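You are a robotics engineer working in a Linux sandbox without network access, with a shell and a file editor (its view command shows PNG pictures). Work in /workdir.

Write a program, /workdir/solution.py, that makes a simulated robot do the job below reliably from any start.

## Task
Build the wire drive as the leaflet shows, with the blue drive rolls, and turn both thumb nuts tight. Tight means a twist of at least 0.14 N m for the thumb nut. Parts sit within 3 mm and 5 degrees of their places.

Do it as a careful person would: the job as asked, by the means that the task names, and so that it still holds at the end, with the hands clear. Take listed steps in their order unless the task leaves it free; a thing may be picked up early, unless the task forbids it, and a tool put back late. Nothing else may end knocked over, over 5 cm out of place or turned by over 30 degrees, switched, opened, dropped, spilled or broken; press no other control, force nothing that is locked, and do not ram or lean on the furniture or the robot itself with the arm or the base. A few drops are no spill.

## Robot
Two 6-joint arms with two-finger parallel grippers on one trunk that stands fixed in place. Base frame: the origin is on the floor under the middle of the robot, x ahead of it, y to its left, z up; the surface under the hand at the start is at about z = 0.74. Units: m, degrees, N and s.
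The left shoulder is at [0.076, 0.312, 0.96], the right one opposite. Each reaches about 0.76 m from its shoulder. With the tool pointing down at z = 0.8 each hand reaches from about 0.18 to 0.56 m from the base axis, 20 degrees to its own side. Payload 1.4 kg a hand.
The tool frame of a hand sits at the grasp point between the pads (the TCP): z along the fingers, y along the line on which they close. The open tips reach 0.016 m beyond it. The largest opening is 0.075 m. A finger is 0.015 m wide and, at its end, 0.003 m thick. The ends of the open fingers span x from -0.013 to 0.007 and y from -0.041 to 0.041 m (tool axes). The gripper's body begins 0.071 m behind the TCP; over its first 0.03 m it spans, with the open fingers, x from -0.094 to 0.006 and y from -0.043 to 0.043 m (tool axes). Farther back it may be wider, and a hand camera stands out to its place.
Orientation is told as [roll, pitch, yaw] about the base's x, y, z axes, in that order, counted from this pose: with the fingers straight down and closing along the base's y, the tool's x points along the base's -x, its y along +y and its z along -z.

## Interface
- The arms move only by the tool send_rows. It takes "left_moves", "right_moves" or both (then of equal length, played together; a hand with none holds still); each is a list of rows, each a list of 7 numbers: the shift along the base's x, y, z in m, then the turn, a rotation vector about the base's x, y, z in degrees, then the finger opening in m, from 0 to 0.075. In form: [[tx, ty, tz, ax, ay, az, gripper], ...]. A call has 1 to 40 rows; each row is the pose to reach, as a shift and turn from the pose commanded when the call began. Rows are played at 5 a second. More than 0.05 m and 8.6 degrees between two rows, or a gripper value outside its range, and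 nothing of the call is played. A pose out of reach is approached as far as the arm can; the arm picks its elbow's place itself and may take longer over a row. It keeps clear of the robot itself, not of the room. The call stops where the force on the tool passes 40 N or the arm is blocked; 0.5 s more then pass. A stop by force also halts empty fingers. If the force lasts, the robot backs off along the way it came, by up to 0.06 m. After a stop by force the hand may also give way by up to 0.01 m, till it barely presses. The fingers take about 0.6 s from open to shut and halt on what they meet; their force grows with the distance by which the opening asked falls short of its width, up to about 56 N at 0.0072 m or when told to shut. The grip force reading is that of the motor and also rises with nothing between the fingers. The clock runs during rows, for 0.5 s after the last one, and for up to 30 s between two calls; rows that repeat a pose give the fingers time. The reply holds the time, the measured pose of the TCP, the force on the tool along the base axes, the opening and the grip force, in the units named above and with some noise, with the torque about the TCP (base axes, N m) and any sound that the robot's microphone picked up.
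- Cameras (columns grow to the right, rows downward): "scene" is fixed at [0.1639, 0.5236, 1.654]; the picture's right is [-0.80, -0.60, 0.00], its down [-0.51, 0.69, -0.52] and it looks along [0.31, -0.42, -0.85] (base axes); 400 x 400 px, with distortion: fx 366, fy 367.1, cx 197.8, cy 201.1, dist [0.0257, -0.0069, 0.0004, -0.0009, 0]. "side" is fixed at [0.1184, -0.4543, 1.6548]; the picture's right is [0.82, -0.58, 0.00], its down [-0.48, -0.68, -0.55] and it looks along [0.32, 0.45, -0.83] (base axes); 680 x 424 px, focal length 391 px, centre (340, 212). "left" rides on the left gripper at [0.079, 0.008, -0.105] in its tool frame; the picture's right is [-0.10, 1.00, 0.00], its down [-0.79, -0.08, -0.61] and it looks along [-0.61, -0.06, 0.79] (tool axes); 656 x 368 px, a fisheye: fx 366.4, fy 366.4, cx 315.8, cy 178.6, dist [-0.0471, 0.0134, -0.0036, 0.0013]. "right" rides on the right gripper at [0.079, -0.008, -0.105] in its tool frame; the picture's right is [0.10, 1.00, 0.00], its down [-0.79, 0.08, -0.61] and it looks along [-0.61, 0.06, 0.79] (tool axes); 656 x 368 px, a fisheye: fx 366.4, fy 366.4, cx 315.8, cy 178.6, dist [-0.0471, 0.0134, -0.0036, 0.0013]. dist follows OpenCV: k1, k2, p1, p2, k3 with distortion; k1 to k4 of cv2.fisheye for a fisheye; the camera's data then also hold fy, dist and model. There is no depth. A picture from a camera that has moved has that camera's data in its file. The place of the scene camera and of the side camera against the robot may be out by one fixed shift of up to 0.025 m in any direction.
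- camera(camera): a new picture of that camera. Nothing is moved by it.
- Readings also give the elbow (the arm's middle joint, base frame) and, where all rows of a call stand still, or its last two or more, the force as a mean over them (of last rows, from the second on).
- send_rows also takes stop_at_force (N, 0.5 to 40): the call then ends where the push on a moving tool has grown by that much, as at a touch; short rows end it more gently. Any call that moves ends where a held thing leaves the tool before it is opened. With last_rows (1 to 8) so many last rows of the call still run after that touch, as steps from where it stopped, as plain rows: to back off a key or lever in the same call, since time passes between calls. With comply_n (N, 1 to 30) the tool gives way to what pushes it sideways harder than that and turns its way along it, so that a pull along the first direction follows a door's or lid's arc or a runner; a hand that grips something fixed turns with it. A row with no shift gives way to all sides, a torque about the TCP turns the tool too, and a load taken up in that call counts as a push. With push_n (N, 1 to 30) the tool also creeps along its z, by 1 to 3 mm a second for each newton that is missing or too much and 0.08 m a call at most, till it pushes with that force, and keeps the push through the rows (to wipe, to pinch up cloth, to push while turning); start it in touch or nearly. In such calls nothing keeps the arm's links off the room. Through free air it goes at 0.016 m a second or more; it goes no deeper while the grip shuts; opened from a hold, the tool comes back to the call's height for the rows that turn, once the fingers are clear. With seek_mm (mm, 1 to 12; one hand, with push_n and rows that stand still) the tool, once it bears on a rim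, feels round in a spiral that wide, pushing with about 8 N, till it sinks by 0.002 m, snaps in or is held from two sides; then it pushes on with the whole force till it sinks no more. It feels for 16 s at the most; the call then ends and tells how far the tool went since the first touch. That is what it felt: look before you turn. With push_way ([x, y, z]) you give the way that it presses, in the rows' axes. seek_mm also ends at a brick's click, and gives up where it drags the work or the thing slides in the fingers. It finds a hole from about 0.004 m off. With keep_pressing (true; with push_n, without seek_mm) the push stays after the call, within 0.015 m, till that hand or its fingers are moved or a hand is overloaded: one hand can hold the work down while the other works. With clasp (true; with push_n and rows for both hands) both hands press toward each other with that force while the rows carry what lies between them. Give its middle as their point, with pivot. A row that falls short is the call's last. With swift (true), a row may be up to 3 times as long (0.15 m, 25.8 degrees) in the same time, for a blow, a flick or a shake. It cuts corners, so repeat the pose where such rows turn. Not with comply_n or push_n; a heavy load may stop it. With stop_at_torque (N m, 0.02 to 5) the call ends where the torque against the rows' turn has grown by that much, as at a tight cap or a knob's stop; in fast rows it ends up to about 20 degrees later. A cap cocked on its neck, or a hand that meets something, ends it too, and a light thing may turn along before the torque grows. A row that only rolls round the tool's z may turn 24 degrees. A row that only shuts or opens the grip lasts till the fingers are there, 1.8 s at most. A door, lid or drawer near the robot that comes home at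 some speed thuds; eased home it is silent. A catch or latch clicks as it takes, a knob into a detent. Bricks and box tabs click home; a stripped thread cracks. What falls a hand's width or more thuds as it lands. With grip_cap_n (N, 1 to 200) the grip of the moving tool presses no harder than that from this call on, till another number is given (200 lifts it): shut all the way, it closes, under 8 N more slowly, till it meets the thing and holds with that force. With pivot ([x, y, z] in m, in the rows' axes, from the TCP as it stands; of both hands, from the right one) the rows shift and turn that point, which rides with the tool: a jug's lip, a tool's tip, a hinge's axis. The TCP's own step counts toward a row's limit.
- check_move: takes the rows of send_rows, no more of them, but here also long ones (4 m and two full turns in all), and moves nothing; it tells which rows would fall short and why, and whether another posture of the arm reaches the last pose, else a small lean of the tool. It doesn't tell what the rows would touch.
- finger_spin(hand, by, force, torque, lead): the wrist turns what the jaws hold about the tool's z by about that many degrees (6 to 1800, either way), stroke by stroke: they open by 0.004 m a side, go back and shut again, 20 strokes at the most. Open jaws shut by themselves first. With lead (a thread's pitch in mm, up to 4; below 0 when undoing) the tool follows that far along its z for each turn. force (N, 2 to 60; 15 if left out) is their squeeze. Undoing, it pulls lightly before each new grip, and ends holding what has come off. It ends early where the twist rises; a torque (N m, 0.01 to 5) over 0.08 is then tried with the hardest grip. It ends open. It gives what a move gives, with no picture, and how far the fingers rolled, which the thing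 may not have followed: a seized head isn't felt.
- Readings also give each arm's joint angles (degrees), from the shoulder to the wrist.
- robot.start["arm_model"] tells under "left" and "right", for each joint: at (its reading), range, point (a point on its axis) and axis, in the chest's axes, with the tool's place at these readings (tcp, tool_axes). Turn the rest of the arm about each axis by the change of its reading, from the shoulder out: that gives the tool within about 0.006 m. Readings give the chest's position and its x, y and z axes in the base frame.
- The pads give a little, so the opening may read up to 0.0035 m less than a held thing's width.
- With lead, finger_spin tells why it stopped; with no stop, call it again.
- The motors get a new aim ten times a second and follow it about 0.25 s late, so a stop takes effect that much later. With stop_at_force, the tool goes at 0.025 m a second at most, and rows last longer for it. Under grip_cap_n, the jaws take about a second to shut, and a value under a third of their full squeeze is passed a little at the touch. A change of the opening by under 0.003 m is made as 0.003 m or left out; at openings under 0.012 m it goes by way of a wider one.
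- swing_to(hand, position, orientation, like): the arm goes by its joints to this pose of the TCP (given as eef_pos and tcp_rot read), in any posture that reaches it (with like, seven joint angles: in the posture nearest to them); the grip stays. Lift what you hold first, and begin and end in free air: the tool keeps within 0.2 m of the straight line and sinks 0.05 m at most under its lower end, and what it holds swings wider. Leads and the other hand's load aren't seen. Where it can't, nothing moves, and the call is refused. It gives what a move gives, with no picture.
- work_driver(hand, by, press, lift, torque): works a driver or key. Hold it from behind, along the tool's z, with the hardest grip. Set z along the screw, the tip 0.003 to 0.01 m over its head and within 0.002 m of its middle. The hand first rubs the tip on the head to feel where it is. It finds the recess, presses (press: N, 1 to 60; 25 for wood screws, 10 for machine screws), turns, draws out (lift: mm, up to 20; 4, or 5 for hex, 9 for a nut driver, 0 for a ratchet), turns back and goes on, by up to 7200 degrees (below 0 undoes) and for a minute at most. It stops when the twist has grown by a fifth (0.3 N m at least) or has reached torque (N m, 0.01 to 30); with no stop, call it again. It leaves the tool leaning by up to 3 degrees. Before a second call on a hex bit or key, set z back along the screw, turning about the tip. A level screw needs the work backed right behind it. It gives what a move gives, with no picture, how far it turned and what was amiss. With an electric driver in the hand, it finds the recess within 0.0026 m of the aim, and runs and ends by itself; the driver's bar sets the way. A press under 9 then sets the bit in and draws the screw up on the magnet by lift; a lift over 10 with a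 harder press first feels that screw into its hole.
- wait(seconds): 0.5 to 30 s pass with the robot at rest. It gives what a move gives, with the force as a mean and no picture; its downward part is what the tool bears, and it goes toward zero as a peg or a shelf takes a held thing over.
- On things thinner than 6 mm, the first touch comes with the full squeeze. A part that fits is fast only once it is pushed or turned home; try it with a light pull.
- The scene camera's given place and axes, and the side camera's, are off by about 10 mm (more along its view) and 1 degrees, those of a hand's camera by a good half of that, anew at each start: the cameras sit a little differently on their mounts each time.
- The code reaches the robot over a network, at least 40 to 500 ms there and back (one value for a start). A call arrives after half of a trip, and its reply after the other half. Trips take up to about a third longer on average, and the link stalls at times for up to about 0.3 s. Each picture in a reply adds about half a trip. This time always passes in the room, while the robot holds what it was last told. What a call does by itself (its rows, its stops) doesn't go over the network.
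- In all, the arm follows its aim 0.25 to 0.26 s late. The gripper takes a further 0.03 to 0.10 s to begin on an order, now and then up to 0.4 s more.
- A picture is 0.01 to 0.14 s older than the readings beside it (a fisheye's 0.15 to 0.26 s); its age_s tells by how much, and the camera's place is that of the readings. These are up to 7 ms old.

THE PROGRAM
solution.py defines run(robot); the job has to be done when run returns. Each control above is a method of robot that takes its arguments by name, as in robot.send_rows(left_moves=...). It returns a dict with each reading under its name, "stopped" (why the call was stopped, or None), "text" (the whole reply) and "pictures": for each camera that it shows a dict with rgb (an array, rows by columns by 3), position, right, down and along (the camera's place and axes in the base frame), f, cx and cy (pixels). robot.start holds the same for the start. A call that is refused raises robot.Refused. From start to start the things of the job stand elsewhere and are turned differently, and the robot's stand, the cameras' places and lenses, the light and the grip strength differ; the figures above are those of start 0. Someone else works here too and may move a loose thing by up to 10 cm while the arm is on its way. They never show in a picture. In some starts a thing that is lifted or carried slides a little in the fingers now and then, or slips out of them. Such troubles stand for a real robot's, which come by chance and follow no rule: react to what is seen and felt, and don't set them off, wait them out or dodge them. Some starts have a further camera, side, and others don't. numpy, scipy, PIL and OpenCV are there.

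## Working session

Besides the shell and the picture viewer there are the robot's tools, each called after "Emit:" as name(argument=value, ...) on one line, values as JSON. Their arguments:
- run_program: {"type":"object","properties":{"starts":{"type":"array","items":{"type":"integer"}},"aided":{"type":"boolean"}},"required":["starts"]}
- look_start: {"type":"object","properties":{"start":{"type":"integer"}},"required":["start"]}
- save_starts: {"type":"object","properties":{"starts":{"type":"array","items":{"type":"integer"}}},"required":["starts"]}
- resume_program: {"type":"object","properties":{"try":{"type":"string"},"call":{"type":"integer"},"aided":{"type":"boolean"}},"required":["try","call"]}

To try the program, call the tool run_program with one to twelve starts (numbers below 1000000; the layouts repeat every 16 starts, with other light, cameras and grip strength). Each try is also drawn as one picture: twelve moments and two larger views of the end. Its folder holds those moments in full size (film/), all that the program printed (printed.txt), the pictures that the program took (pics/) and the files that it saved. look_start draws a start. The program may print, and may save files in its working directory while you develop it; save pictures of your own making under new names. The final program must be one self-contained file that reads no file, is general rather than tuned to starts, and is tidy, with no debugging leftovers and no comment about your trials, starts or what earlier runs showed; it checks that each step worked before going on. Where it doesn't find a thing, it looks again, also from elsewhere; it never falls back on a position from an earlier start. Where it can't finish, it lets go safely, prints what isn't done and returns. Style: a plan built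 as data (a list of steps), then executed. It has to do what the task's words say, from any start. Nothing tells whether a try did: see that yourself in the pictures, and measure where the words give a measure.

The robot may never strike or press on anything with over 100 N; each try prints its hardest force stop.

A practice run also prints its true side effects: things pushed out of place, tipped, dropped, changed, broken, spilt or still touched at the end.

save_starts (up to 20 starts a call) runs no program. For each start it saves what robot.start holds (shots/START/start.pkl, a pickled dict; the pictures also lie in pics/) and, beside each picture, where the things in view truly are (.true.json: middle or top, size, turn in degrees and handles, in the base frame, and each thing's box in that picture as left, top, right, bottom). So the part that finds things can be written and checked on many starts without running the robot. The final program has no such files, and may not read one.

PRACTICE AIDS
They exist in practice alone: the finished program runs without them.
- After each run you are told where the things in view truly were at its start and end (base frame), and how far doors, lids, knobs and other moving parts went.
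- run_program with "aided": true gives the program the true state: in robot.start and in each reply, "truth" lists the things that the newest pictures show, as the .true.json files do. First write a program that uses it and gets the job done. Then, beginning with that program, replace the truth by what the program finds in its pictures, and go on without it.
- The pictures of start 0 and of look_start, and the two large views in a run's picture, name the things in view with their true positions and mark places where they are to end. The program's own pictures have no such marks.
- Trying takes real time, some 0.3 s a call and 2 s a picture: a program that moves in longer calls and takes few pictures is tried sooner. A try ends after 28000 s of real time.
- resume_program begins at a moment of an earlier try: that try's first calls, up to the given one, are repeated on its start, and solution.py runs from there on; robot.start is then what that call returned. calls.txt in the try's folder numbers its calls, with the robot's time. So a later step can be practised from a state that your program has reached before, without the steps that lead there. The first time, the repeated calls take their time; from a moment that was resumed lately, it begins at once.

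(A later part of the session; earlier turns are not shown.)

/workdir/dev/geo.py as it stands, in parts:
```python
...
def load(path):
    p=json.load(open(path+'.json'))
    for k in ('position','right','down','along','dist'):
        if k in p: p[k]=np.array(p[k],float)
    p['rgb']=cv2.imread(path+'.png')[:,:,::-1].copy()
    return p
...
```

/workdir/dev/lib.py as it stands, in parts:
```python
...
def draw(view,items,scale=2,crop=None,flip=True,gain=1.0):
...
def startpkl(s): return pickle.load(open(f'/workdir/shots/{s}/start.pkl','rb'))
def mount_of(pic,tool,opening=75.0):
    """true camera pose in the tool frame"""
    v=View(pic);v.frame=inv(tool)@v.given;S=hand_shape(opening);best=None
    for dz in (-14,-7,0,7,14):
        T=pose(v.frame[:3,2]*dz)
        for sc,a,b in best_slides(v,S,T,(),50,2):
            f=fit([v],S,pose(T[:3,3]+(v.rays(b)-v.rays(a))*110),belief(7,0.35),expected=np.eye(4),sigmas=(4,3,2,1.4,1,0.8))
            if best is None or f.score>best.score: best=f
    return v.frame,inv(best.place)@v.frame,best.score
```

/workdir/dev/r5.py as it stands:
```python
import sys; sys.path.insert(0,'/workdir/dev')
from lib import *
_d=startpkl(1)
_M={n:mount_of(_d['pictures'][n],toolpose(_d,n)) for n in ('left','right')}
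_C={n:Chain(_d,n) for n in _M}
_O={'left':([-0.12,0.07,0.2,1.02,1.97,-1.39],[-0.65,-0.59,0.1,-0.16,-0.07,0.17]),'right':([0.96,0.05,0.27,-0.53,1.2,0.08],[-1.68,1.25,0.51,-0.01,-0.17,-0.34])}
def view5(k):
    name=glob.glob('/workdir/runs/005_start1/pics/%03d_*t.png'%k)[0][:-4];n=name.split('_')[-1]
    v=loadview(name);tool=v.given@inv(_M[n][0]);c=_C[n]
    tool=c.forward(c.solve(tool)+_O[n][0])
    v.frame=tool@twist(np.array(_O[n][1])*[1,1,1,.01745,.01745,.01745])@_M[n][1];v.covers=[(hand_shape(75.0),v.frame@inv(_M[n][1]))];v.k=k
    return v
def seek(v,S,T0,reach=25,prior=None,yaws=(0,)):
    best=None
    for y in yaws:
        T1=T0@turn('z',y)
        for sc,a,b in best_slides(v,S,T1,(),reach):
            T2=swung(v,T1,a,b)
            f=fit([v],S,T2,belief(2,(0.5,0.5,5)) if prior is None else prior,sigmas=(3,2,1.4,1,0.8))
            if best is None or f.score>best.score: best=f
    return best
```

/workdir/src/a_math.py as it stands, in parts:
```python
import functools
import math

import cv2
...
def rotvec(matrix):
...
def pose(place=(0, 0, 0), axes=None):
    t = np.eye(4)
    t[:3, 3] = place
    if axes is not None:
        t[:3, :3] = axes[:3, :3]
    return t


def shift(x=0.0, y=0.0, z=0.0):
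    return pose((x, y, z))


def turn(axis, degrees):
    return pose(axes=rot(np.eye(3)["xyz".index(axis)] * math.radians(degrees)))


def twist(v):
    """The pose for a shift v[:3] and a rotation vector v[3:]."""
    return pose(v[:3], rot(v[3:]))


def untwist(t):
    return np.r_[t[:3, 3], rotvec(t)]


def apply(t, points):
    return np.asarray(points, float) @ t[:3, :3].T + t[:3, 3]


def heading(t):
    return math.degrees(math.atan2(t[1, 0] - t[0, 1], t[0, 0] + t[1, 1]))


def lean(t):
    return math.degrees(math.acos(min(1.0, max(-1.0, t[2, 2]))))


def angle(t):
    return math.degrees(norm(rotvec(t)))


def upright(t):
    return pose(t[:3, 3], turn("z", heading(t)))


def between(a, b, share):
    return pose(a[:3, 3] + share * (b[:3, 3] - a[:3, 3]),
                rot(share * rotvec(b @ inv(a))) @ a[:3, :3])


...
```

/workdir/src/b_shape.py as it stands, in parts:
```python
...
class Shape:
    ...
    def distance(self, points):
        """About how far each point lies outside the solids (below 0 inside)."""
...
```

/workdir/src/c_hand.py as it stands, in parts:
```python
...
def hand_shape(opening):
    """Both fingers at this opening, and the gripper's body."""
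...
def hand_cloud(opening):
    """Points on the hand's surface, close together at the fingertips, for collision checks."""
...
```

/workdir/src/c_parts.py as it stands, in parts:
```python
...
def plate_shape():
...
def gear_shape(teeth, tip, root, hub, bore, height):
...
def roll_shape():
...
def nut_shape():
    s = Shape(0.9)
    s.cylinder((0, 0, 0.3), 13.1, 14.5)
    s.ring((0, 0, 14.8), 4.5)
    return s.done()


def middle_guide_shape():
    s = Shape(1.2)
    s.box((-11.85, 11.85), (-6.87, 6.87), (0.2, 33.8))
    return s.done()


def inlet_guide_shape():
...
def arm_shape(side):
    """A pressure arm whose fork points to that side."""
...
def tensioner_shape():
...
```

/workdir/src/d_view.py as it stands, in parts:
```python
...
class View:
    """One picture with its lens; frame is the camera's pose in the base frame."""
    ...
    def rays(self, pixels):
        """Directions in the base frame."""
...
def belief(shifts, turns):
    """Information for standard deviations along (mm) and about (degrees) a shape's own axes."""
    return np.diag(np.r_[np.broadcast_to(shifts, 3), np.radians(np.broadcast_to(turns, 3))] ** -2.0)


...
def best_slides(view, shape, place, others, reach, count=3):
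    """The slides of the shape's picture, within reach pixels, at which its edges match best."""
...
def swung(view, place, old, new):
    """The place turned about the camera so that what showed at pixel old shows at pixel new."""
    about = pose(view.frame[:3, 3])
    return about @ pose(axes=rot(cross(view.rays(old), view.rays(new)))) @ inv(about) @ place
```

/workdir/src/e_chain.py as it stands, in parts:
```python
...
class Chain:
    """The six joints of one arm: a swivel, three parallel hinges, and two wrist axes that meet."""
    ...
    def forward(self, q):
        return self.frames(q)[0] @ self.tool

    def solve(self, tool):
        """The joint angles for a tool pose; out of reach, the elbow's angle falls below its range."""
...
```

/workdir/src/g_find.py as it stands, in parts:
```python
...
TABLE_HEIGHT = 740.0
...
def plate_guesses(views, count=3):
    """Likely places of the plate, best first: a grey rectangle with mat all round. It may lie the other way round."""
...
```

View /workdir/v/a.png

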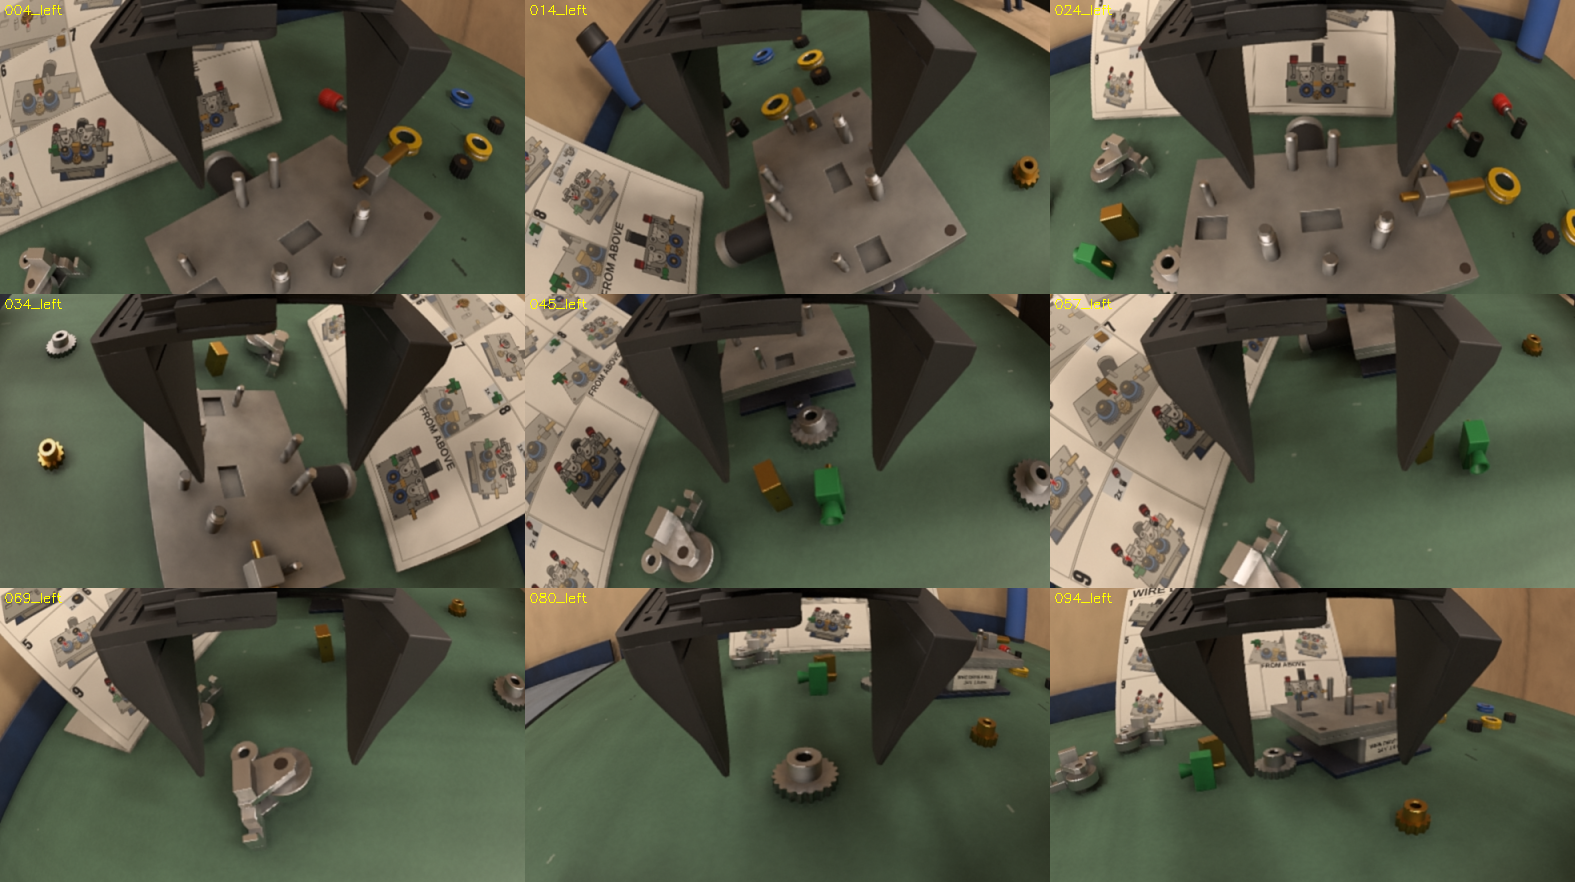

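```bash
cd /workdir; cat > src/f_arm.py <<'EOF'


# ---------------------------------------------------------------- moving one arm

# The joints stick within about these angles of their aim. Shaking the aim by as much lets them creep to it.
STICKING = np.array([0.28, 0.8, -0.7, 0.6, 0.4, 0.45])
FADING = (2.2, -2.0, 1.8, -1.6, 1.4, -1.2, 1.0, -0.8, 0.0, 0.0)
DEGREES = np.r_[np.ones(3), np.full(3, math.pi / 180)]


class Trouble(Exception):
    """A step did not work out."""


def read_pose(reply, side):
    roll, pitch, yaw = reply[side + "_tcp_rot"]
    return pose(np.array(reply[side + "_eef_pos"]) * 1000, turn("z", yaw) @ turn("y", pitch) @ turn("x", roll) @ DOWN)


def pointing(yaw, tilt):
    """The tool pointing down, then tipped away from its camera and turned about the upright."""
    return turn("z", yaw) @ turn("y", -tilt) @ DOWN


def mount_of(view, tool, opening):
    """The camera's true pose in the tool's frame, from where the fingers show in its picture."""
    view.frame = given = inv(tool) @ view.given
    shape, fits = hand_shape(round(opening)), []
    for depth in (-14, -7, 0, 7, 14):
        place = pose(given[:3, 2] * depth)
        for _, old, new in best_slides(view, shape, place, (), 50, 2):
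            start = pose(place[:3, 3] + (view.rays(new) - view.rays(old)) * 110)
            fits.append(fit([view], shape, start, belief(7, 0.35), expected=np.eye(4), sigmas=(4, 3, 2, 1.4, 1, 0.8)))
    return inv(max(fits, key=lambda f: f.score).place) @ given


class Arm:
    """Moves the tool to true poses, making up for the joints' friction and for the errors of their readings."""

    def __init__(self, robot, side, start):
        self.robot, self.side = robot, side
        self.chain = Chain(start, side)
        self.errors = np.zeros(12)
        self.note(start)
        self.command, self.home = self.read, self.read
        self.asked = min(self.opening, 75.0)
        self.mount = mount_of(View(start["pictures"][side]), self.read, self.opening)

    def note(self, reply):
        self.reply = reply
        self.read = read_pose(reply, self.side)
        self.opening = reply[self.side + "_opening"] * 1000
        self.force = np.array(reply[self.side + "_contact_force"], float)

    def true(self, angles, errors):
        """The tool's pose at these readings, given the six joints' offsets and the flange's shift and turn."""
        return self.chain.forward(angles + errors[:6]) @ twist(errors[6:] * DEGREES)

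    def angles(self, tool):
        """The readings at which the tool truly has this pose."""
        return self.chain.solve(tool @ inv(twist(self.errors[6:] * DEGREES))) - self.errors[:6]

    @property
    def tool(self):
        return self.true(self.chain.solve(self.read), self.errors)

    @property
    def aim(self):
        return self.true(self.chain.solve(self.command), self.errors)

    def look(self):
        view = View(self.robot.camera(camera=self.side)["pictures"][self.side])
        view.arm, view.angles = self, self.chain.solve(self.read)
        view.tool = self.tool
        view.frame = view.tool @ self.mount
        view.covers = [(hand_shape(round(self.opening)), view.tool)]
        return view

    def play(self, tools, shakes=(), opening=None, **options):
        """Sends the poses as rows, the last of them shaken."""
        self.asked = self.asked if opening is None else float(np.clip(opening, 0, 75))
        shakes = np.r_[np.zeros(len(tools) - len(shakes)), shakes]
        commands = [self.chain.forward(self.angles(tool) + STICKING * shake) for tool, shake in zip(tools, shakes)]
        for first in range(0, len(commands), 40):
            part = commands[first:first + 40]
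            rows = [[*((c[:3, 3] - self.command[:3, 3]) / 1000).tolist(),
                     *np.degrees(rotvec(c @ inv(self.command))).tolist(), self.asked / 1000] for c in part]
            self.note(self.robot.send_rows(**{self.side + "_moves": rows}, **options))
            self.command = part[-1]
            if self.reply["stopped"] or "out of reach" in self.reply["text"]:
                self.command = self.read
                return False
        return True

    def way(self, *goals, step=40.0, begin=None):
        """Poses along straight lines, turning as the joints do."""
        here, tools = self.aim if begin is None else begin, []
        for goal in goals:
            a, b = self.angles(here), self.angles(goal)
            turned = sum(angle(self.chain.forward(a + (b - a) * (k + 1) / 4) @ inv(self.chain.forward(a + (b - a) * k / 4)))
                         for k in range(4))
            count = max(math.ceil(norm(goal[:3, 3] - here[:3, 3]) / step), math.ceil(turned / 6.5), 1)
            for share in np.arange(1, count) / count:
                tools.append(pose(here[:3, 3] + share * (goal[:3, 3] - here[:3, 3]), self.true(a + share * (b - a), self.errors)))
            tools.append(goal)
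            here = goal
        return tools

    def go(self, *goals, opening=None, step=40.0):
        if not self.play(self.way(*goals, step=step), opening=opening):
            raise Trouble("the %s arm was stopped: %s" % (self.side, self.reply["stopped"] or "out of reach"))

    def settle(self, *goals, opening=None, step=40.0):
        """Goes there and comes to rest in the middle of the friction, so that further small moves are exact."""
        far = norm(goals[-1][:3, 3] - self.tool[:3, 3]) > 40
        if not self.play(self.way(*goals, step=step) + [goals[-1]] * (len(FADING) + 1), FADING, opening):
            raise Trouble("the %s arm was stopped: %s" % (self.side, self.reply["stopped"] or "out of reach"))
        self.command = between(self.command, self.read, 1.0 if far else 0.6)

    def grip(self, opening, **options):
        self.play([self.aim], opening=opening, **options)
EOF
sed -i '/flags.writeable/d' src/g_find.py
cat > src/d_kinds.py <<'EOF'


class Kind:
    """A kind of part and how it is taken: about an upright through hold, with the fingertips down to floor.

    widths maps the directions of closing that are allowed (degrees from the part's y) to the width between the pads.
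    """

    def __init__(self, name, shape, floor, widths, hold=(0, 0), period=360):
        self.name, self.shape, self.floor, self.widths, self.hold, self.period = name, shape, floor, widths, hold, period
        self.height = shape.skin[:, 2].max()
        self.round = period < 90


def all_round(width):
    return dict.fromkeys(range(0, 360, 15), width)


PLATE = plate_shape()
SMALL_GEAR = Kind("small gear", gear_shape(12, 13.45, 11.95, 8.96, 4.03, 18), 9.8, all_round(18), period=30)
LARGE_GEAR = Kind("large gear", gear_shape(20, 20.9, 19.15, 10.67, 5.07, 20), 10.2, all_round(21.3), period=18)
BLUE_ROLL = Kind("blue drive roll", roll_shape(), 2.0, all_round(40), period=0)
YELLOW_ROLL = Kind("yellow drive roll", BLUE_ROLL.shape, 2.0, all_round(40), period=0)
NUT = Kind("thumb nut", nut_shape(), 3.5, all_round(26), period=0)
MIDDLE_GUIDE = Kind("middle wire guide", middle_guide_shape(), 22.0, {0: 13.8, 90: 23.7, 180: 13.8, 270: 23.7}, period=180)
INLET_GUIDE = Kind("inlet guide", inlet_guide_shape(), 22.0, {0: 15.5, 180: 15.5})
LEFT_ARM = Kind("left-hand pressure arm", arm_shape(-1), 30.0, {0: 11.8, 90: 23.7, 180: 11.8, 270: 23.7}, (-27.7, -2.2))
RIGHT_ARM = Kind("right-hand pressure arm", arm_shape(1), 30.0, {0: 11.8, 90: 23.7, 180: 11.8, 270: 23.7}, (27.7, -2.2))
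TENSIONER = Kind("tensioner", tensioner_shape(), 11.0, {a: 16.2 for a in (60, 75, 90, 105, 120, 240, 255, 270, 285, 300)})
EOF
cat > src/h_bench.py <<'EOF'


# ---------------------------------------------------------------- what is known of the bench

TRAVEL_HEIGHT = TABLE_HEIGHT + 150
TILTS = (0, 8, 16, 24, 32, 40)
SPREADS = np.r_[1.2, 1.0, 1.0, 1.5, 2.0, 1.5, 1.0, 1.0, 1.0, 0.3, 0.3, 0.3]


class Thing:
    def __init__(self, kind, place):
        self.kind, self.place = kind, place


def grip_pose(kind, closing, tilt):
    """The tool's pose in the part's frame."""
    tool = pointing(closing, tilt)
    tips = apply(tool, ((7, 0, 16), (-3, 0, 16)))
    pad = apply(tool, (1, 0, 12))
    return shift(kind.hold[0] - pad[0], kind.hold[1] - pad[1], kind.floor - tips[:, 2].min()) @ tool


def strain(arm, tool):
    """How awkward this pose is for the arm: 0 is easy, from 1 on it is out of bounds."""
    q = arm.angles(tool)
    low, high = arm.chain.range.T
    margin = np.minimum(q - low, high - q)
    wrist, camera = apply(tool, arm.chain.wrist), apply(tool, (79, 0, -105))
    return max(0.0, (50 - q[2]) / 24, (22 - margin.min()) / 18, (230 - min(wrist[0], camera[0])) / 60,
               (260 - norm((wrist - arm.chain.base)[:2])) / 100)


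class Bench:
    """The plate, the loose things and the fitted ones, and the arms' errors as they show against the plate."""

    def __init__(self, arms):
        self.arms = arms
        self.plate = None
        self.sights, self.loose, self.fitted = [], [], []

    def assembly(self, plate=None):
        plate = self.plate if plate is None else plate
        return [(PLATE, plate)] + [(thing.kind.shape, plate @ thing.place) for thing in self.fitted]

    def solids(self, without=None):
        return self.assembly() + [(t.kind.shape, t.place) for t in self.loose if t is not without]

    def add_sight(self, view, found):
        """Takes in one more view of the plate, and fits the plate's place and both arms' errors to all of them."""
        weight = inv(inv(found.information + belief(50, 20)) * 2 + inv(belief(0.3, 0.1)))
        self.sights.append((view.arm, view.angles, inv(found.place) @ view.tool, weight))
        self.plate = upright(found.place) if self.plate is None else self.plate
        state = np.r_[self.plate[:3, 3], heading(self.plate), np.concatenate([arm.errors for arm in self.arms])]
        prior = np.r_[0, 0, 4.0 ** -2, 0, np.tile(SPREADS ** -2.0, len(self.arms))]
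        for _ in range(3 if len(self.sights) < 4 else 2):
            left, right = np.diag(prior), -prior * (state - np.eye(len(state))[2] * (TABLE_HEIGHT - TABLE))
            for arm, angles, seen, weight in self.sights:
                own = np.r_[0:4, 4 + 12 * self.arms.index(arm) + np.arange(12)]

                def miss(x):
                    return untwist(seen @ inv(arm.true(angles, x[4:])) @ pose(x[:3], turn("z", x[3])))

                now = miss(state[own])
                slope = np.array([miss(state[own] + 0.01 * e) - now for e in np.eye(16)]).T * 100
                trust = weight / (1 + now @ weight @ now / 400) if len(self.sights) > 3 and seen is not self.sights[-1][2] else weight
                left[np.ix_(own, own)] += slope.T @ trust @ slope
                right[own] -= slope.T @ trust @ now
            state = state + np.linalg.solve(left, right)
        self.plate = pose(state[:3], turn("z", state[3]))
        for k, arm in enumerate(self.arms):
            arm.errors = state[4 + 12 * k:16 + 12 * k]

    def clearance(self, tool, opening, without=None, rises=(0, 12, 25, 45)):
        """The least distance of the hand from all else, here and on its way up."""
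        cloud = apply(tool, hand_cloud(round(opening)))
        least = cloud[:, 2].min() - (self.plate[2, 3] + TABLE) + 6
        cloud = np.vstack([cloud + (0, 0, rise) for rise in rises])
        for shape, place in self.solids(without):
            points = apply(inv(place), cloud)
            points = points[norm(points - shape.centre, axis=1) < shape.radius + 10]
            if len(points):
                least = min(least, shape.distance(points).min() + (5 if shape is PLATE and points[:, 2].min() > 0 and False else 0))
        return least

    def cost(self, arm, tool, opening, without=None):
        worst = max(strain(arm, tool), strain(arm, pose((*tool[:2, 3], TRAVEL_HEIGHT), tool)))
        if worst >= 1:
            return math.inf
        room = self.clearance(tool, opening, without)
        return math.inf if room < 0.8 else 3 * worst ** 2 + max(0, 7 - room) ** 2 / 10 + (arm.angles(tool)[5] / 110) ** 2

    def carries(self, thing, goal):
        """Ways to carry the thing to the goal, best first: cost, arm, grip, width, and its places at both ends."""
        kind, ways = thing.kind, []
        for arm in self.arms:
            for tilt in TILTS:
                ends = []
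                for place, gap in ((thing.place, 14), (goal, 7)):
                    ends.append({closing: self.cost(arm, place @ grip_pose(kind, closing, tilt), width + gap, thing)
                                 for closing, width in kind.widths.items()})
                first, last = ends
                for closing, width in kind.widths.items():
                    other = min(last, key=last.get) if kind.round else closing
                    ways.append((first[closing] + last[other] + ((tilt - 10) / 22) ** 2, arm, grip_pose(kind, closing, tilt),
                                 width, goal @ turn("z", other - closing)))
        return sorted((way for way in ways if way[0] < math.inf), key=lambda way: way[0])
EOF
cat > dev/t_plan.py <<'EOF'
from lib import *
class R: pass
KINDS={k.name:k for k in (SMALL_GEAR,LARGE_GEAR,NUT,MIDDLE_GUIDE,INLET_GUIDE,LEFT_ARM,RIGHT_ARM,TENSIONER)};KINDS['drive roll']=BLUE_ROLL
def truth_things(lst):
    out={}
    for t in lst:
        if t['name'] not in KINDS: continue
        k=KINDS[t['name']];s=k.shape.skin;c=(s.min(0)+s.max(0))/2
        if k is TENSIONER: c=np.array([0,29.2,12])
        T=pose(np.array(t['centre'])*1000,turn('z',t['yaw']))@shift(-c[0],-c[1],0);T[2,3]=t['foot_top_z'][0]*1000
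        out[(t['name'],tuple(t['centre']))]=Thing(k,T)
    return list(out.values())
def truth_of(s):
    return truth_things(sum((json.load(open(f))['things'] for f in glob.glob(f'/workdir/shots/{s}/pics/*.true.json')),[]))
SEATS=[(SMALL_GEAR,shift(*SMALL_PIN,0))]+[(k,shift(*p,z)) for k,z in ((LARGE_GEAR,0),(BLUE_ROLL,8.3),(NUT,20.3)) for p in STUDS]+[(MIDDLE_GUIDE,shift(0,0,-6.5)),(INLET_GUIDE,shift(*INLET_POCKET,-6.5)),(LEFT_ARM,shift(*ARM_PINS[0],0)),(RIGHT_ARM,shift(*ARM_PINS[1],0))]+[(TENSIONER,shift(*p,0)) for p in SIDE_PINS]
if __name__=='__main__':
    P=pickle.load(open('dev/plates.pkl','rb'))
    for s in map(int,sys.argv[1:]):
        d=startpkl(s);B=Bench([Arm(None,n,d) for n in ('left','right')]);B.plate=upright(P[s]);B.plate[2,3]=790;B.loose=truth_of(s)
        print('---',s,B.plate[:3,3],heading(B.plate),B.arms[0].chain.range.T)
        for k,seat in SEATS:
            t0=time.time();best=None
            for th in B.loose:
                if th.kind is k:
                    w=B.carries(th,B.plate@seat)
                    if w and (best is None or w[0][0]<best[0][0]): best=(w[0],th,len(w))
            if best:
                (c,a,g,wd,goal),th,n=best;print(k.name,th.place[:2,3],a.side,round(c,2),n,'tilt',round(180-lean(g)),wd,a.angles(th.place@g).round(),a.angles(goal@g).round(),round(time.time()-t0,1));B.loose.remove(th)
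            else: print(k.name,'NONE',[t.place[:2,3] for t in B.loose if t.kind is k])
            B.fitted.append(Thing(k,seat))
EOF
PYTHONPATH=dev python3 dev/t_plan.py 1 8 2
```

```text
Traceback (most recent call last):
  File "/workdir/dev/t_plan.py", line 1, in <module>
    from lib import *
  File "/workdir/dev/lib.py", line 3, in <module>
    for _f in _src: exec(compile(open(_f).read(),_f,'exec'))
                    ~~~~^^^^^^^^^^^^^^^^^^^^^^^^^^^^^^^^^^^^
  File "/workdir/src/a_math.py", line 4, in <module>
    import cv2
ModuleNotFoundError: No module named 'cv2'
```

```bash
cd /workdir; python3 dev/t_plan.py 1 8 2
```

```text
Traceback (most recent call last):
  File "/workdir/dev/t_plan.py", line 19, in <module>
    d=startpkl(s);B=Bench([Arm(None,n,d) for n in ('left','right')]);B.plate=upright(P[s]);B.plate[2,3]=790;B.loose=truth_of(s)
                           ~~~^^^^^^^^^^
  File "/workdir/src/f_arm.py", line 47, in __init__
    self.mount = mount_of(View(start["pictures"][side]), self.read, self.opening)
                 ~~~~~~~~^^^^^^^^^^^^^^^^^^^^^^^^^^^^^^^^^^^^^^^^^^^^^^^^^^^^^^^^
  File "/workdir/dev/lib.py", line 68, in mount_of
    v=View(pic);v.frame=inv(tool)@v.given;S=hand_shape(opening);best=None
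  File "/workdir/src/d_view.py", line 9, in __init__
    self.rgb = np.asarray(picture["rgb"])[:, :, :3]
                          ~~~~~~~^^^^^^^
TypeError: 'View' object is not subscriptable
```

```bash
cd /workdir; sed -i 's/^def mount_of(pic/def mount_old(pic/' dev/lib.py; sed -i 's/mount_of(/mount_old(/' dev/r5.py; python3 dev/t_plan.py 1 8 2
```

```text
--- 1 [531.5   33.95 790.  ] -89.99171459981896 [[-148.  -88.    2.  -88.    2. -118.]
 [ 173.  118.  175.   88.  178.  118.]]
small gear [352.99 110.03] left 0.21 88 tilt 16 18 [ 33.  29. 121.  14.  91.   3.] [31. 56. 59. 49. 90.  1.] 0.6
large gear [333.   271.02] left 0.24 74 tilt 16 21.3 [  6.  17. 140.   8.  86. -13.] [27. 55. 61. 48. 89. -2.] 1.0
large gear [492.99 162.02] left 0.41 33 tilt 24 21.3 [ 18.  41. 100.  15.  90.   1.] [34. 54. 63. 39. 91.  3.] 0.5
blue drive roll [ 531.01 -314.98] right 1.99 25 tilt 32 40 [ -2.  41. 106.   1.  89.  -2.] [38. 57. 61. 31. 86. -6.] 1.3
blue drive roll [ 463.   -214.98] right 2.19 42 tilt 32 40 [ 11.  32. 123.  -7.  88.  -3.] [ 30.  53.  67.  36.  68. -41.] 0.9
thumb nut [ 458. -293.] right 1.96 26 tilt 32 26 [  1.  30. 127.  -9.  91.   1.] [38. 56. 60. 33. 86. -6.] 1.0
thumb nut [ 465. -158.] right 1.37 45 tilt 24 26 [ 19.  38. 108.  10.  89.  -2.] [34. 54. 60. 42. 92.  4.] 0.4
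middle wire guide [529. 220.] left 4.65 1 tilt 32 13.8 [  3.  49.  83.  37.  60. -69.] [ 24.  60.  52.  54.  61. -62.] 0.1
inlet guide [489.93 235.34] left 4.56 5 tilt 24 15.5 [  4.  47.  85.  49.  66. -92.] [ 19.  56.  57.  59.  67. -69.] 0.0
left-hand pressure arm [569.12 368.03] left 1.07 2 tilt 32 23.7 [-9. 43. 94. 12. 96.  9.] [ 26.  52.  64.  34. 103.  23.] 0.0
right-hand pressure arm [627.07 269.13] left 2.0 1 tilt 40 23.7 [  2.  49.  86.   7.  75. -19.] [ 35.  58.  57.  31. 112.  28.] 0.0
tensioner NONE [array([ 592.91, -129.54]), array([ 615.08, -222.94])]
tensioner [ 592.91 -129.54] right 3.65 4 tilt 32 16.2 [19. 56. 73. 19. 97. 12.] [ 31.  53.  67.  32. 106.  27.] 0.3
--- 8 [ 423.04 -331.67  790.  ] -135.34101523924758 [[-148.  -88.    2.  -88.    2. -118.]
 [ 173.  118.  175.   88.  178.  118.]]
small gear [ 449.03 -148.99] right 0.01 83 tilt 8 18 [21. 46. 89. 37. 90. -1.] [ -1.  26. 110.  36.  90.  -1.] 0.6
large gear [ 396.01 -110.98] right 0.01 86 tilt 8 21.3 [ 29.  41. 100.  32.  91.   7.] [  1.  32. 101.  39.  90.   1.] 1.1
large gear [ 579.01 -103.98] right 0.9 22 tilt 24 21.3 [21. 62. 60. 34. 92.  4.] [ -9.  13. 131.  14.  81. -22.] 0.5
blue drive roll [ 282.01 -478.99] right 0.91 66 tilt 8 40 [-40.  26. 129.  18.  93.  20.] [  1.  32. 101.  39.  90.   1.] 2.1
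blue drive roll [ 218.01 -617.99] right 1.16 43 tilt 8 40 [-65.  36. 110.  27.  94.  27.] [ -5.  24. 114.  36.  85. -34.] 1.5
thumb nut [ 258. -410.] right 1.23 57 tilt 8 26 [-32.  16. 144.  14.  95.  42.] [  1.  31. 100.  42.  90.   1.] 1.0
thumb nut [ 100. -488.] right 6.53 1 tilt 40 26 [-54.  15. 152.  21. 129. 103.] [ -4.   2. 148.  -9.  97.   9.] 0.4
middle wire guide [ 510. -264.] right 1.56 3 tilt 16 13.8 [  4.  46.  86.  37.  79. -44.] [ -6.  25. 110.  34.  78. -49.] 0.1
inlet guide [ 498.72 -182.6 ] right 2.61 3 tilt 16 15.5 [ 14.  47.  84.  38.  78. -50.] [  2.  34.  96.  38.  79. -42.] 0.0
left-hand pressure arm NONE [array([ 652.5 , -166.23])]
right-hand pressure arm [ 637.34 -240.07] right 2.18 4 tilt 40 23.7 [ 11.  58.  66.  32. 123.  51.] [ -7.  13. 132.   3. 114.  32.] 0.1
tensioner [ 340.01 -551.56] right 3.78 2 tilt 8 16.2 [-43.  39. 102.  31.  92.  12.] [-1. 43. 82. 48. 94. 29.] 0.5
tensioner [ 334.74 -431.98] right 4.44 2 tilt 0 16.2 [-33.  30. 120.  30.  90.  60.] [-22.  30. 106.  45.  90.  53.] 0.3
--- 2 [495.84  62.23 790.  ] -90.52730072856454 [[-148.  -88.    2.  -88.    2. -118.]
 [ 173.  118.  175.   88.  178.  118.]]
small gear [444.   178.03] left 0.77 34 tilt 24 18 [ 13.  38. 105.  28.  68. -67.] [31. 38. 93. 25. 90.  0.] 0.7
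large gear [415.   370.02] left 0.19 87 tilt 16 21.3 [-11.  31. 117.  16.  89.  -2.] [26. 44. 81. 39. 89. -4.] 1.2
large gear [371.   300.02] left 0.08 87 tilt 16 21.3 [ -0.  23. 131.  10.  89.  -4.] [33. 51. 68. 45. 91.  2.] 0.6
blue drive roll [ 593.99 -320.98] right 1.98 19 tilt 32 40 [-3. 52. 85. 11. 89. -2.] [43. 54. 65. 28. 89. -1.] 2.3
blue drive roll [ 463.   -214.98] right 1.43 41 tilt 24 40 [ 12.  35. 114.   7.  89.  -3.] [ 37.  55.  62.  44.  76. -35.] 1.8
thumb nut [ 622. -180.] right 1.96 13 tilt 32 26 [12. 60. 68. 20. 91.  2.] [43. 53. 64. 31. 89. -1.] 1.1
thumb nut [ 430. -333.] right 1.37 40 tilt 24 26 [ -6.  29. 125.   3.  87.  -7.] [38. 51. 66. 39. 87. -6.] 0.7
middle wire guide [547. 236.] left 1.48 3 tilt 24 13.8 [  4.  54.  71.  47.  67. -69.] [ 25.  51.  67.  51.  68. -63.] 0.1
inlet guide [459.72 279.4 ] left 4.63 5 tilt 0 15.5 [-3. 44. 91. 45. 90. 62.] [ 16.  47.  74.  58.  90. 105.] 0.1
left-hand pressure arm [563.74 345.7 ] left 0.47 4 tilt 24 23.7 [ -9.  49.  80.  27.  86. -10.] [24. 48. 69. 40. 99. 21.] 0.1
right-hand pressure arm [655.18 155.06] left 1.96 1 tilt 40 23.7 [ 13.  59.  67.  16.  77. -16.] [ 35.  46.  79.  20. 111.  28.] 0.1
tensioner NONE [array([597.56, -65.99]), array([ 665.08, -181.25])]
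tensioner [597.56 -65.99] right 3.76 3 tilt 32 16.2 [24. 62. 62. 24. 92.  3.] [ 36.  50.  73.  31. 109.  32.] 0.4
```

```bash
cd /workdir; python3 - <<'EOF'
import re
p='src/h_bench.py';s=open(p).read()
s=s.replace('''        worst = max(strain(arm, tool), strain(arm, pose((*tool[:2, 3], TRAVEL_HEIGHT), tool)))
        if worst >= 1:
            return math.inf
''','''        worst = strain(arm, tool)
        if max(worst, strain(arm, pose((*tool[:2, 3], TRAVEL_HEIGHT), tool))) >= 1:
            return math.inf
''').replace("(50 - q[2]) / 24","(48 - q[2]) / 30").replace(" + (5 if shape is PLATE and points[:, 2].min() > 0 and False else 0)","").replace("TABLE_HEIGHT + 150","TABLE_HEIGHT + 135")
s=s.replace("def grip_pose(kind, closing, tilt):","def grip_pose(kind, closing, tilt, floor):").replace("kind.floor - tips","floor - tips")
s=s.replace('''            for tilt in TILTS:
''','''            for tilt, floor in itertools.product(TILTS, kind.floors):
''').replace("grip_pose(kind, closing, tilt)","grip_pose(kind, closing, tilt, floor)").replace("((tilt - 10) / 22) ** 2,","((tilt - 10) / 22) ** 2 + (floor - kind.floors[0]) / 6,")
open(p,'w').write(s)
p='src/d_kinds.py';s=open(p).read()
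s=s.replace("shape, floor, widths","shape, floors, widths").replace("self.floor,","self.floors,").replace("down to floor","down to one of the floors")
s=s.replace("9.8, all","(9.8,), all").replace("10.2, all","(10.2,), all").replace("2.0, all","(2.0,), all").replace("3.5, all","(3.5,), all").replace("22.0, {","(20.0, 25.0), {").replace("30.0, {","(30.0, 33.5), {").replace("11.0, {a: 16.2 for a in (60, 75, 90, 105, 120, 240, 255, 270, 285, 300)}","(11.0, 15.7), all_round(16.2)")
open(p,'w').write(s)
p='src/a_math.py';s=open(p).read().replace("import functools\n","import functools\nimport itertools\n");open(p,'w').write(s)
EOF
sed -i 's/,B.arms\[0\].chain.range.T)/)/' dev/t_plan.py; python3 dev/t_plan.py 1 8 4
```

```text
--- 1 [531.5   33.95 790.  ] -89.99171459981896
small gear [352.99 110.03] left 0.08 106 tilt 16 18 [ 33.  29. 121.  14.  91.   3.] [31. 56. 59. 49. 90.  1.] 0.6
large gear [333.   271.02] left 0.21 76 tilt 16 21.3 [  6.  17. 140.   8.  86. -13.] [27. 55. 61. 48. 89. -2.] 1.1
large gear [492.99 162.02] left 0.41 35 tilt 24 21.3 [ 18.  41. 100.  15.  90.   1.] [34. 54. 63. 39. 91.  3.] 0.5
blue drive roll [ 531.01 -314.98] right 1.99 25 tilt 32 40 [ -2.  41. 106.   1.  89.  -2.] [38. 57. 61. 31. 86. -6.] 1.4
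blue drive roll [ 463.   -214.98] right 1.46 42 tilt 24 40 [ 12.  35. 114.   7.  89.  -3.] [ 32.  60.  52.  50.  74. -41.] 0.9
thumb nut [ 458. -293.] right 1.96 26 tilt 32 26 [  1.  30. 127.  -9.  91.   1.] [38. 56. 60. 33. 86. -6.] 1.1
thumb nut [ 465. -158.] right 1.37 46 tilt 24 26 [ 19.  38. 108.  10.  89.  -2.] [34. 54. 60. 42. 92.  4.] 0.6
middle wire guide [529. 220.] left 3.38 3 tilt 32 13.8 [  3.  48.  83.  38.  60. -69.] [ 24.  60.  52.  55.  61. -62.] 0.2
inlet guide [489.93 235.34] left 3.89 10 tilt 16 15.5 [  8.  46.  85.  48.  74. -88.] [ 22.  60.  49.  65.  75. -67.] 0.1
left-hand pressure arm [569.12 368.03] left 0.56 6 tilt 24 23.7 [-10.  49.  81.  27.  94.   9.] [ 25.  62.  43.  53. 100.  23.] 0.1
right-hand pressure arm [627.07 269.13] left 1.97 2 tilt 40 23.7 [  2.  49.  86.   7.  75. -19.] [ 35.  58.  57.  31. 112.  28.] 0.1
tensioner NONE [array([ 592.91, -129.54]), array([ 615.08, -222.94])]
tensioner [ 592.91 -129.54] right 2.27 12 tilt 24 16.2 [18. 64. 56. 37. 95. 12.] [ 30.  62.  48.  49. 102.  28.] 1.2
--- 8 [ 423.04 -331.67  790.  ] -135.34101523924758
small gear [ 449.03 -148.99] right 0.01 83 tilt 8 18 [21. 46. 89. 37. 90. -1.] [ -1.  26. 110.  36.  90.  -1.] 0.6
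large gear [ 396.01 -110.98] right 0.01 86 tilt 8 21.3 [ 29.  41. 100.  32.  91.   7.] [  1.  32. 101.  39.  90.   1.] 1.1
large gear [ 579.01 -103.98] right 0.46 23 tilt 24 21.3 [21. 62. 60. 34. 92.  4.] [ -9.  13. 131.  14.  81. -22.] 0.5
blue drive roll [ 282.01 -478.99] right 0.91 66 tilt 8 40 [-40.  26. 129.  18.  93.  20.] [  1.  32. 101.  39.  90.   1.] 2.1
blue drive roll [ 218.01 -617.99] right 1.16 43 tilt 8 40 [-65.  36. 110.  27.  94.  27.] [ -5.  24. 114.  36.  85. -34.] 1.5
thumb nut [ 258. -410.] right 1.23 57 tilt 8 26 [-32.  16. 144.  14.  95.  42.] [  1.  31. 100.  42.  90.   1.] 1.0
thumb nut [ 100. -488.] right 6.53 1 tilt 40 26 [-54.  15. 152.  21. 129. 103.] [ -4.   2. 148.  -9.  97.   9.] 0.5
middle wire guide [ 510. -264.] right 1.57 5 tilt 16 13.8 [  4.  46.  86.  37.  79. -44.] [ -6.  25. 110.  35.  78. -49.] 0.2
inlet guide [ 498.72 -182.6 ] right 2.71 6 tilt 16 15.5 [ 14.  47.  84.  38.  78. -50.] [  2.  34.  97.  38.  79. -42.] 0.1
left-hand pressure arm NONE [array([ 652.5 , -166.23])]
right-hand pressure arm [ 637.34 -240.07] right 0.83 10 tilt 24 11.8 [  2.  66.  48.  48.  75. -38.] [-19.  24. 109.  36.  69. -61.] 0.2
tensioner [ 340.01 -551.56] right 3.75 7 tilt 8 16.2 [-43.  38. 102.  32.  92.  12.] [-1. 42. 82. 49. 94. 29.] 3.1
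tensioner [ 334.74 -431.98] right 4.3 7 tilt 0 16.2 [-32.  30. 118.  32.  90.  46.] [-21.  31. 103.  46.  90.  39.] 1.7
--- 4 [516.58 -47.48 790.  ] -90.60176159172359
small gear [430.01 120.03] right 0.41 62 tilt 24 18 [49. 64. 57. 36. 92.  4.] [31. 43. 84. 29. 91.  1.] 0.7
large gear [339.99  58.02] right 0.08 112 tilt 16 21.3 [52. 47. 88. 29. 88. -6.] [33. 58. 54. 52. 91.  4.] 1.3
large gear [426.99 256.02] left 1.0 27 tilt 32 21.3 [  6.  24. 134. -10.  87.  -4.] [40. 56. 63. 30. 87. -4.] 0.6
blue drive roll [ 463.   -314.98] right 0.92 57 tilt 16 40 [ -2.  39. 106.  20.  89.  -2.] [33. 58. 54. 52. 91.  4.] 1.7
blue drive roll [ 408.   -237.98] right 1.05 89 tilt 8 40 [ 10.  36. 110.  26.  90.  -3.] [ 29.  59.  53.  63.  84. -46.] 1.2
thumb nut [ 357. -331.] right 1.04 71 tilt 16 26 [ -6.  22. 134.   8.  88.  -6.] [33. 58. 52. 54. 91.  4.] 1.0
thumb nut [ 626. -350.] right 1.37 19 tilt 24 26 [-5. 67. 52. 38. 93.  6.] [27. 41. 84. 31. 89. -2.] 0.5
middle wire guide [461.  67.] right 4.67 1 tilt 24 13.8 [ 42.  58.  64.  35.  84. -14.] [ 26.  57.  54.  57.  69. -61.] 0.2
inlet guide [524.92 201.34] left 4.15 6 tilt 24 15.5 [  8.  55.  69.  56.  66. -89.] [ 28.  62.  45.  61.  69. -60.] 0.1
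left-hand pressure arm [579.93 305.36] left 1.18 4 tilt 32 23.7 [ -0.  44.  91.  16. 105.  25.] [ 35.  62.  45.  45. 107.  30.] 0.1
right-hand pressure arm NONE [array([606.61, 157.4 ])]
tensioner [ 609.02 -251.44] right 5.46 1 tilt 32 16.2 [ 6. 54. 77. 18. 97. 11.] [ 38.  60.  53.  41. 109.  34.] 1.4
tensioner NONE [array([ 726.96, -256.05])]
```

```bash
cd /workdir; cat >> src/h_bench.py <<'EOF'


def viewpoint(target, yaw, tilt, distance):
    """The tool's pose from which its camera sees the target beside the fingers, from this far."""
    tool = pointing(yaw, tilt)
    return pose(target - apply(tool, (79 - 0.45 * distance, 0, -105 + 0.89 * distance)), tool)


def bearing(arm, point):
    x, y = point[:2] - arm.chain.base[:2]
    return math.degrees(math.atan2(y, x))


def search(view, shape, guesses, reach, prior, others=(), count=3):
    """The best fit of the shape within reach pixels of any of the guesses."""
    starts = [(score, swung(view, guess, old, new)) for guess in guesses
              for score, old, new in best_slides(view, shape, guess, others, reach, 2)]
    fits = [fit([view], shape, start, prior, others, sigmas=(4, 3, 2, 1.4, 1, 0.8))
            for _, start in sorted(starts, key=lambda s: -s[0])[:count]]
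    return max(fits, key=lambda f: f.score, default=Fit(guesses[0], 0.0, 0.0, np.zeros((6, 6))))
EOF
cat > dev/x1.py <<'EOF'
from t_plan import *
N=[0]
def snap(view,items,tag,scale=2):
    N[0]+=1;cv2.imwrite('s%02d_%s.png'%(N[0],tag),draw(view,items,scale))
def d6(a,b): return untwist(inv(a)@b)/DEGREES
def calibrate_all(robot):
    arms=[Arm(robot,n,robot.start) for n in ('left','right')];B=Bench(arms)
    for guess in plate_guesses([View(robot.start['pictures']['scene'])]):
        arm=min(arms,key=lambda a:norm(guess[:2,3]-a.chain.base[:2]));yaw=bearing(arm,guess[:3,3]);r=norm(guess[:2,3]-arm.chain.base[:2])
        tilt=np.clip(math.degrees(math.atan2(r-200,290))-27,0,35)
        arm.go(pose(apply(pose(arm.chain.base,turn('z',yaw)),(280,0,990)),pointing(yaw,tilt)))
        v=arm.look();f=search(v,PLATE,[guess@turn('z',a+b) for a in (0,180) for b in (-8,0,8)],70,belief(30,6),count=6)
        print('first',f.score,f.place[:3,3],heading(f.place),lean(f.place))
        if f.score>0.4: break
    B.add_sight(v,f)
    for arm in sorted(arms,key=lambda a:a is not arm):
        c=B.plate[:3,3];y=bearing(arm,c)
        for dy,tilt,dist in ((0,20,300),(-60,10,250),(-20,0,230),(60,15,250),(0,35,270)):
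            T=viewpoint(c,y+dy,tilt,dist)
            if strain(arm,T)>=1: print('skip',dy,tilt);continue
            arm.go(T);v=arm.look();f=search(v,PLATE,[B.plate],60,belief(10,3));print(arm.side,dy,tilt,round(f.score,2),d6(B.plate,f.place),T[:3,3])
            if f.score>0.4: B.add_sight(v,f)
        print(arm.errors,B.plate[:3,3],heading(B.plate));arm.go(arm.home)
    for arm,ang,seen,w in B.sights: print(untwist(seen@inv(arm.true(ang,arm.errors))@B.plate)/DEGREES)
    return B
def up(T,z): return pose((*T[:2,3],max(z,T[2,3])),T)
def pick(B,thing,way):
    _,arm,grip,width,goal=way;k=thing.kind
    rise=k.height+14-apply(grip,(7,0,16))[2]
    T=shift(0,0,rise)@thing.place@grip
    arm.settle(up(arm.aim,TRAVEL_HEIGHT),up(T,TRAVEL_HEIGHT),T,opening=75)
    v=arm.look();others=B.solids(thing);yaws=np.arange(0,k.period,k.period/4) if k.round and k.period else (0,)
    f=search(v,k.shape,[thing.place@turn('z',a) for a in yaws],30,belief((6,6,2),(0.3,0.3,8)),others)
    print('seen',k.name,round(f.score,2),d6(thing.place,f.place));snap(v,[(k.shape,f.place)],'pre')
    if k.round: grip=turn('z',heading(thing.place)-heading(f.place))@grip;goal=goal@turn('z',heading(f.place)-heading(thing.place))
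    P=upright(f.place);G=P@grip
    arm.settle(shift(0,0,rise)@G,G,opening=width+14,step=12)
    print('at grasp',d6(G,arm.tool))
    v=arm.look();f2=fit([v],k.shape,P,belief(1.0,(0.3,0.3,2)),others);print('again',round(f2.score,2),d6(P,f2.place));snap(v,[(k.shape,f2.place)],'at')
    arm.grip(0);print('closed',arm.opening,arm.reply[arm.side+'_gripper_force'],d6(G,arm.tool))
    held=inv(arm.tool)@upright(f2.place);held[1,3]-=apply(held,(*k.hold,k.floors[0]))[1]
    B.loose.remove(thing)
    return held,goal
def hover(B,arm,k,held,goal,rise,tag='hov',extra=()):
    T=shift(0,0,rise)@goal@inv(held)
    arm.settle(*extra,T)
    v=arm.look();h=fit([v],k.shape,v.tool@held,belief((1.5,1.5,1.0),(1.0,1.0,3)),B.assembly())
    p=fit([v],PLATE,B.plate,belief(1.5,0.3),B.assembly()[1:]+[(k.shape,h.place)])
    print(tag,'tool err',(arm.tool[:3,3]-T[:3,3]),'held',round(h.score,2),d6(v.tool@held,h.place),'sd',np.sqrt(np.diag(inv(h.information+belief(9,9))))/DEGREES,'plate',round(p.score,2),d6(B.plate,p.place))
    snap(v,[(k.shape,h.place)]+B.assembly(p.place),tag)
    return inv(v.tool)@h.place,p.place
def lower(arm,a,b,n,amp,tail=(0.9,-0.7,0,0)):
    rows=[between(a,b,(i+1)/n) for i in range(n)]+[b]*len(tail)
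    return arm.play(rows,np.r_[amp*(-1.0)**np.arange(n),tail])
def logged(f):
    def run(robot):
        import contextlib,traceback
        with open('out.txt','w',buffering=1) as o, contextlib.redirect_stdout(o):
            try: f(robot)
            except Exception: traceback.print_exc(file=o)
    return run
EOF
cat > solution.py <<'EOF'
import sys; sys.path.insert(0,'/workdir/dev')
from x1 import *
@logged
def run(robot):
    B=calibrate_all(robot);B.loose=truth_of(1);print('t',B.arms[1].reply['time_s'])
    for (k,seat),entry in zip(SEATS[:3],(14.5,28.1,28.1)):
        w,th=min(((w[0],t) for t in B.loose if t.kind is k for w in [B.carries(t,B.plate@seat)] if w),key=lambda x:x[0][0]);arm=w[1]
        held,goal=pick(B,th,w);seat=inv(B.plate)@goal
        T=goal@inv(held)
        held,plate=hover(B,arm,k,held,goal,max(entry+9,30),extra=(up(arm.aim,TRAVEL_HEIGHT),up(T,TRAVEL_HEIGHT)))
        held,plate=hover(B,arm,k,held,plate@seat,entry+7)
        T=plate@seat@inv(held)
        lower(arm,shift(0,0,entry+7)@T,shift(0,0,entry-7)@T,10,1.4);print('stage1',d6(plate@seat,arm.tool@held),arm.force,arm.reply['stopped'])
        snap(arm.look(),[(k.shape,arm.tool@held)],'in1')
        if (arm.tool[2,3]-T[2,3])>entry-3.5:
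            print('blocked');break
        lower(arm,shift(0,0,entry-7)@T,shift(0,0,-2)@T,8,1.4);print('stage2',d6(plate@seat,arm.tool@held),arm.force,arm.reply['stopped'])
        arm.grip(w[3]+8);arm.go(shift(0,0,35)@arm.aim);B.fitted.append(Thing(k,seat));snap(arm.look(),B.assembly(),'after');print('t',arm.reply['time_s'])
EOF
```

```text
(no output)
```

Emit:
run_program(starts=[1])

```text
start 1: the program ran to its end; ended at 100 s after 42 calls; force stops 0; side effects: wd gear1 is still touched; picture: runs/010_start1/film.png
truly, at the start (base frame, m): small gear middle [0.353, 0.11, 0.749], turned -75.0 degrees; large gear middle [0.493, 0.162, 0.75], turned -62.0 degrees; drive roll middle [0.557, -0.055, 0.746], turned -105.0 degrees; left-hand pressure arm middle [0.543, 0.388, 0.761], turned -70.0 degrees; tensioner middle [0.622, -0.127, 0.752], turned -85.0 degrees; large gear middle [0.333, 0.271, 0.75], turned -79.0 degrees; drive roll middle [0.531, -0.315, 0.746], turned -105.0 degrees; right-hand pressure arm middle [0.599, 0.252, 0.761], turned -116.0 degrees; tensioner middle [0.644, -0.227, 0.752], turned -98.0 degrees; middle wire guide middle [0.529, 0.22, 0.757], turned -75.0 degrees; inlet guide middle [0.49, 0.236, 0.757], turned -96.0 degrees; thumb nut middle [0.465, -0.158, 0.747], turned -84.0 degrees; thumb nut middle [0.458, -0.293, 0.747], turned -90.0 degrees; drive roll middle [0.463, -0.215, 0.746], turned -90.0 degrees
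truly, at the end (base frame, m): small gear middle [0.469, 0.05, 0.799], turned -89.0 degrees; large gear middle [0.493, 0.162, 0.75], turned -62.0 degrees; drive roll middle [0.557, -0.055, 0.746], turned -105.0 degrees; left-hand pressure arm middle [0.543, 0.388, 0.761], turned -70.0 degrees; tensioner middle [0.622, -0.127, 0.752], turned -85.0 degrees; large gear middle [0.484, 0.08, 0.821], turned -150.0 degrees; drive roll middle [0.531, -0.315, 0.746], turned -105.0 degrees; right-hand pressure arm middle [0.599, 0.252, 0.761], turned -116.0 degrees; tensioner middle [0.644, -0.227, 0.752], turned -98.0 degrees; middle wire guide middle [0.529, 0.22, 0.757], turned -75.0 degrees; inlet guide middle [0.49, 0.236, 0.757], turned -96.0 degrees; thumb nut middle [0.465, -0.158, 0.747], turned -84.0 degrees; thumb nut middle [0.458, -0.293, 0.747], turned -90.0 degrees; drive roll middle [0.538, -0.14, 0.746], turned -90.0 degrees; leaflet middle [0.784, 0.14, 0.873], turned -98.0 degrees; drive roll middle [0.463, -0.215, 0.746], turned -90.0 degrees
```

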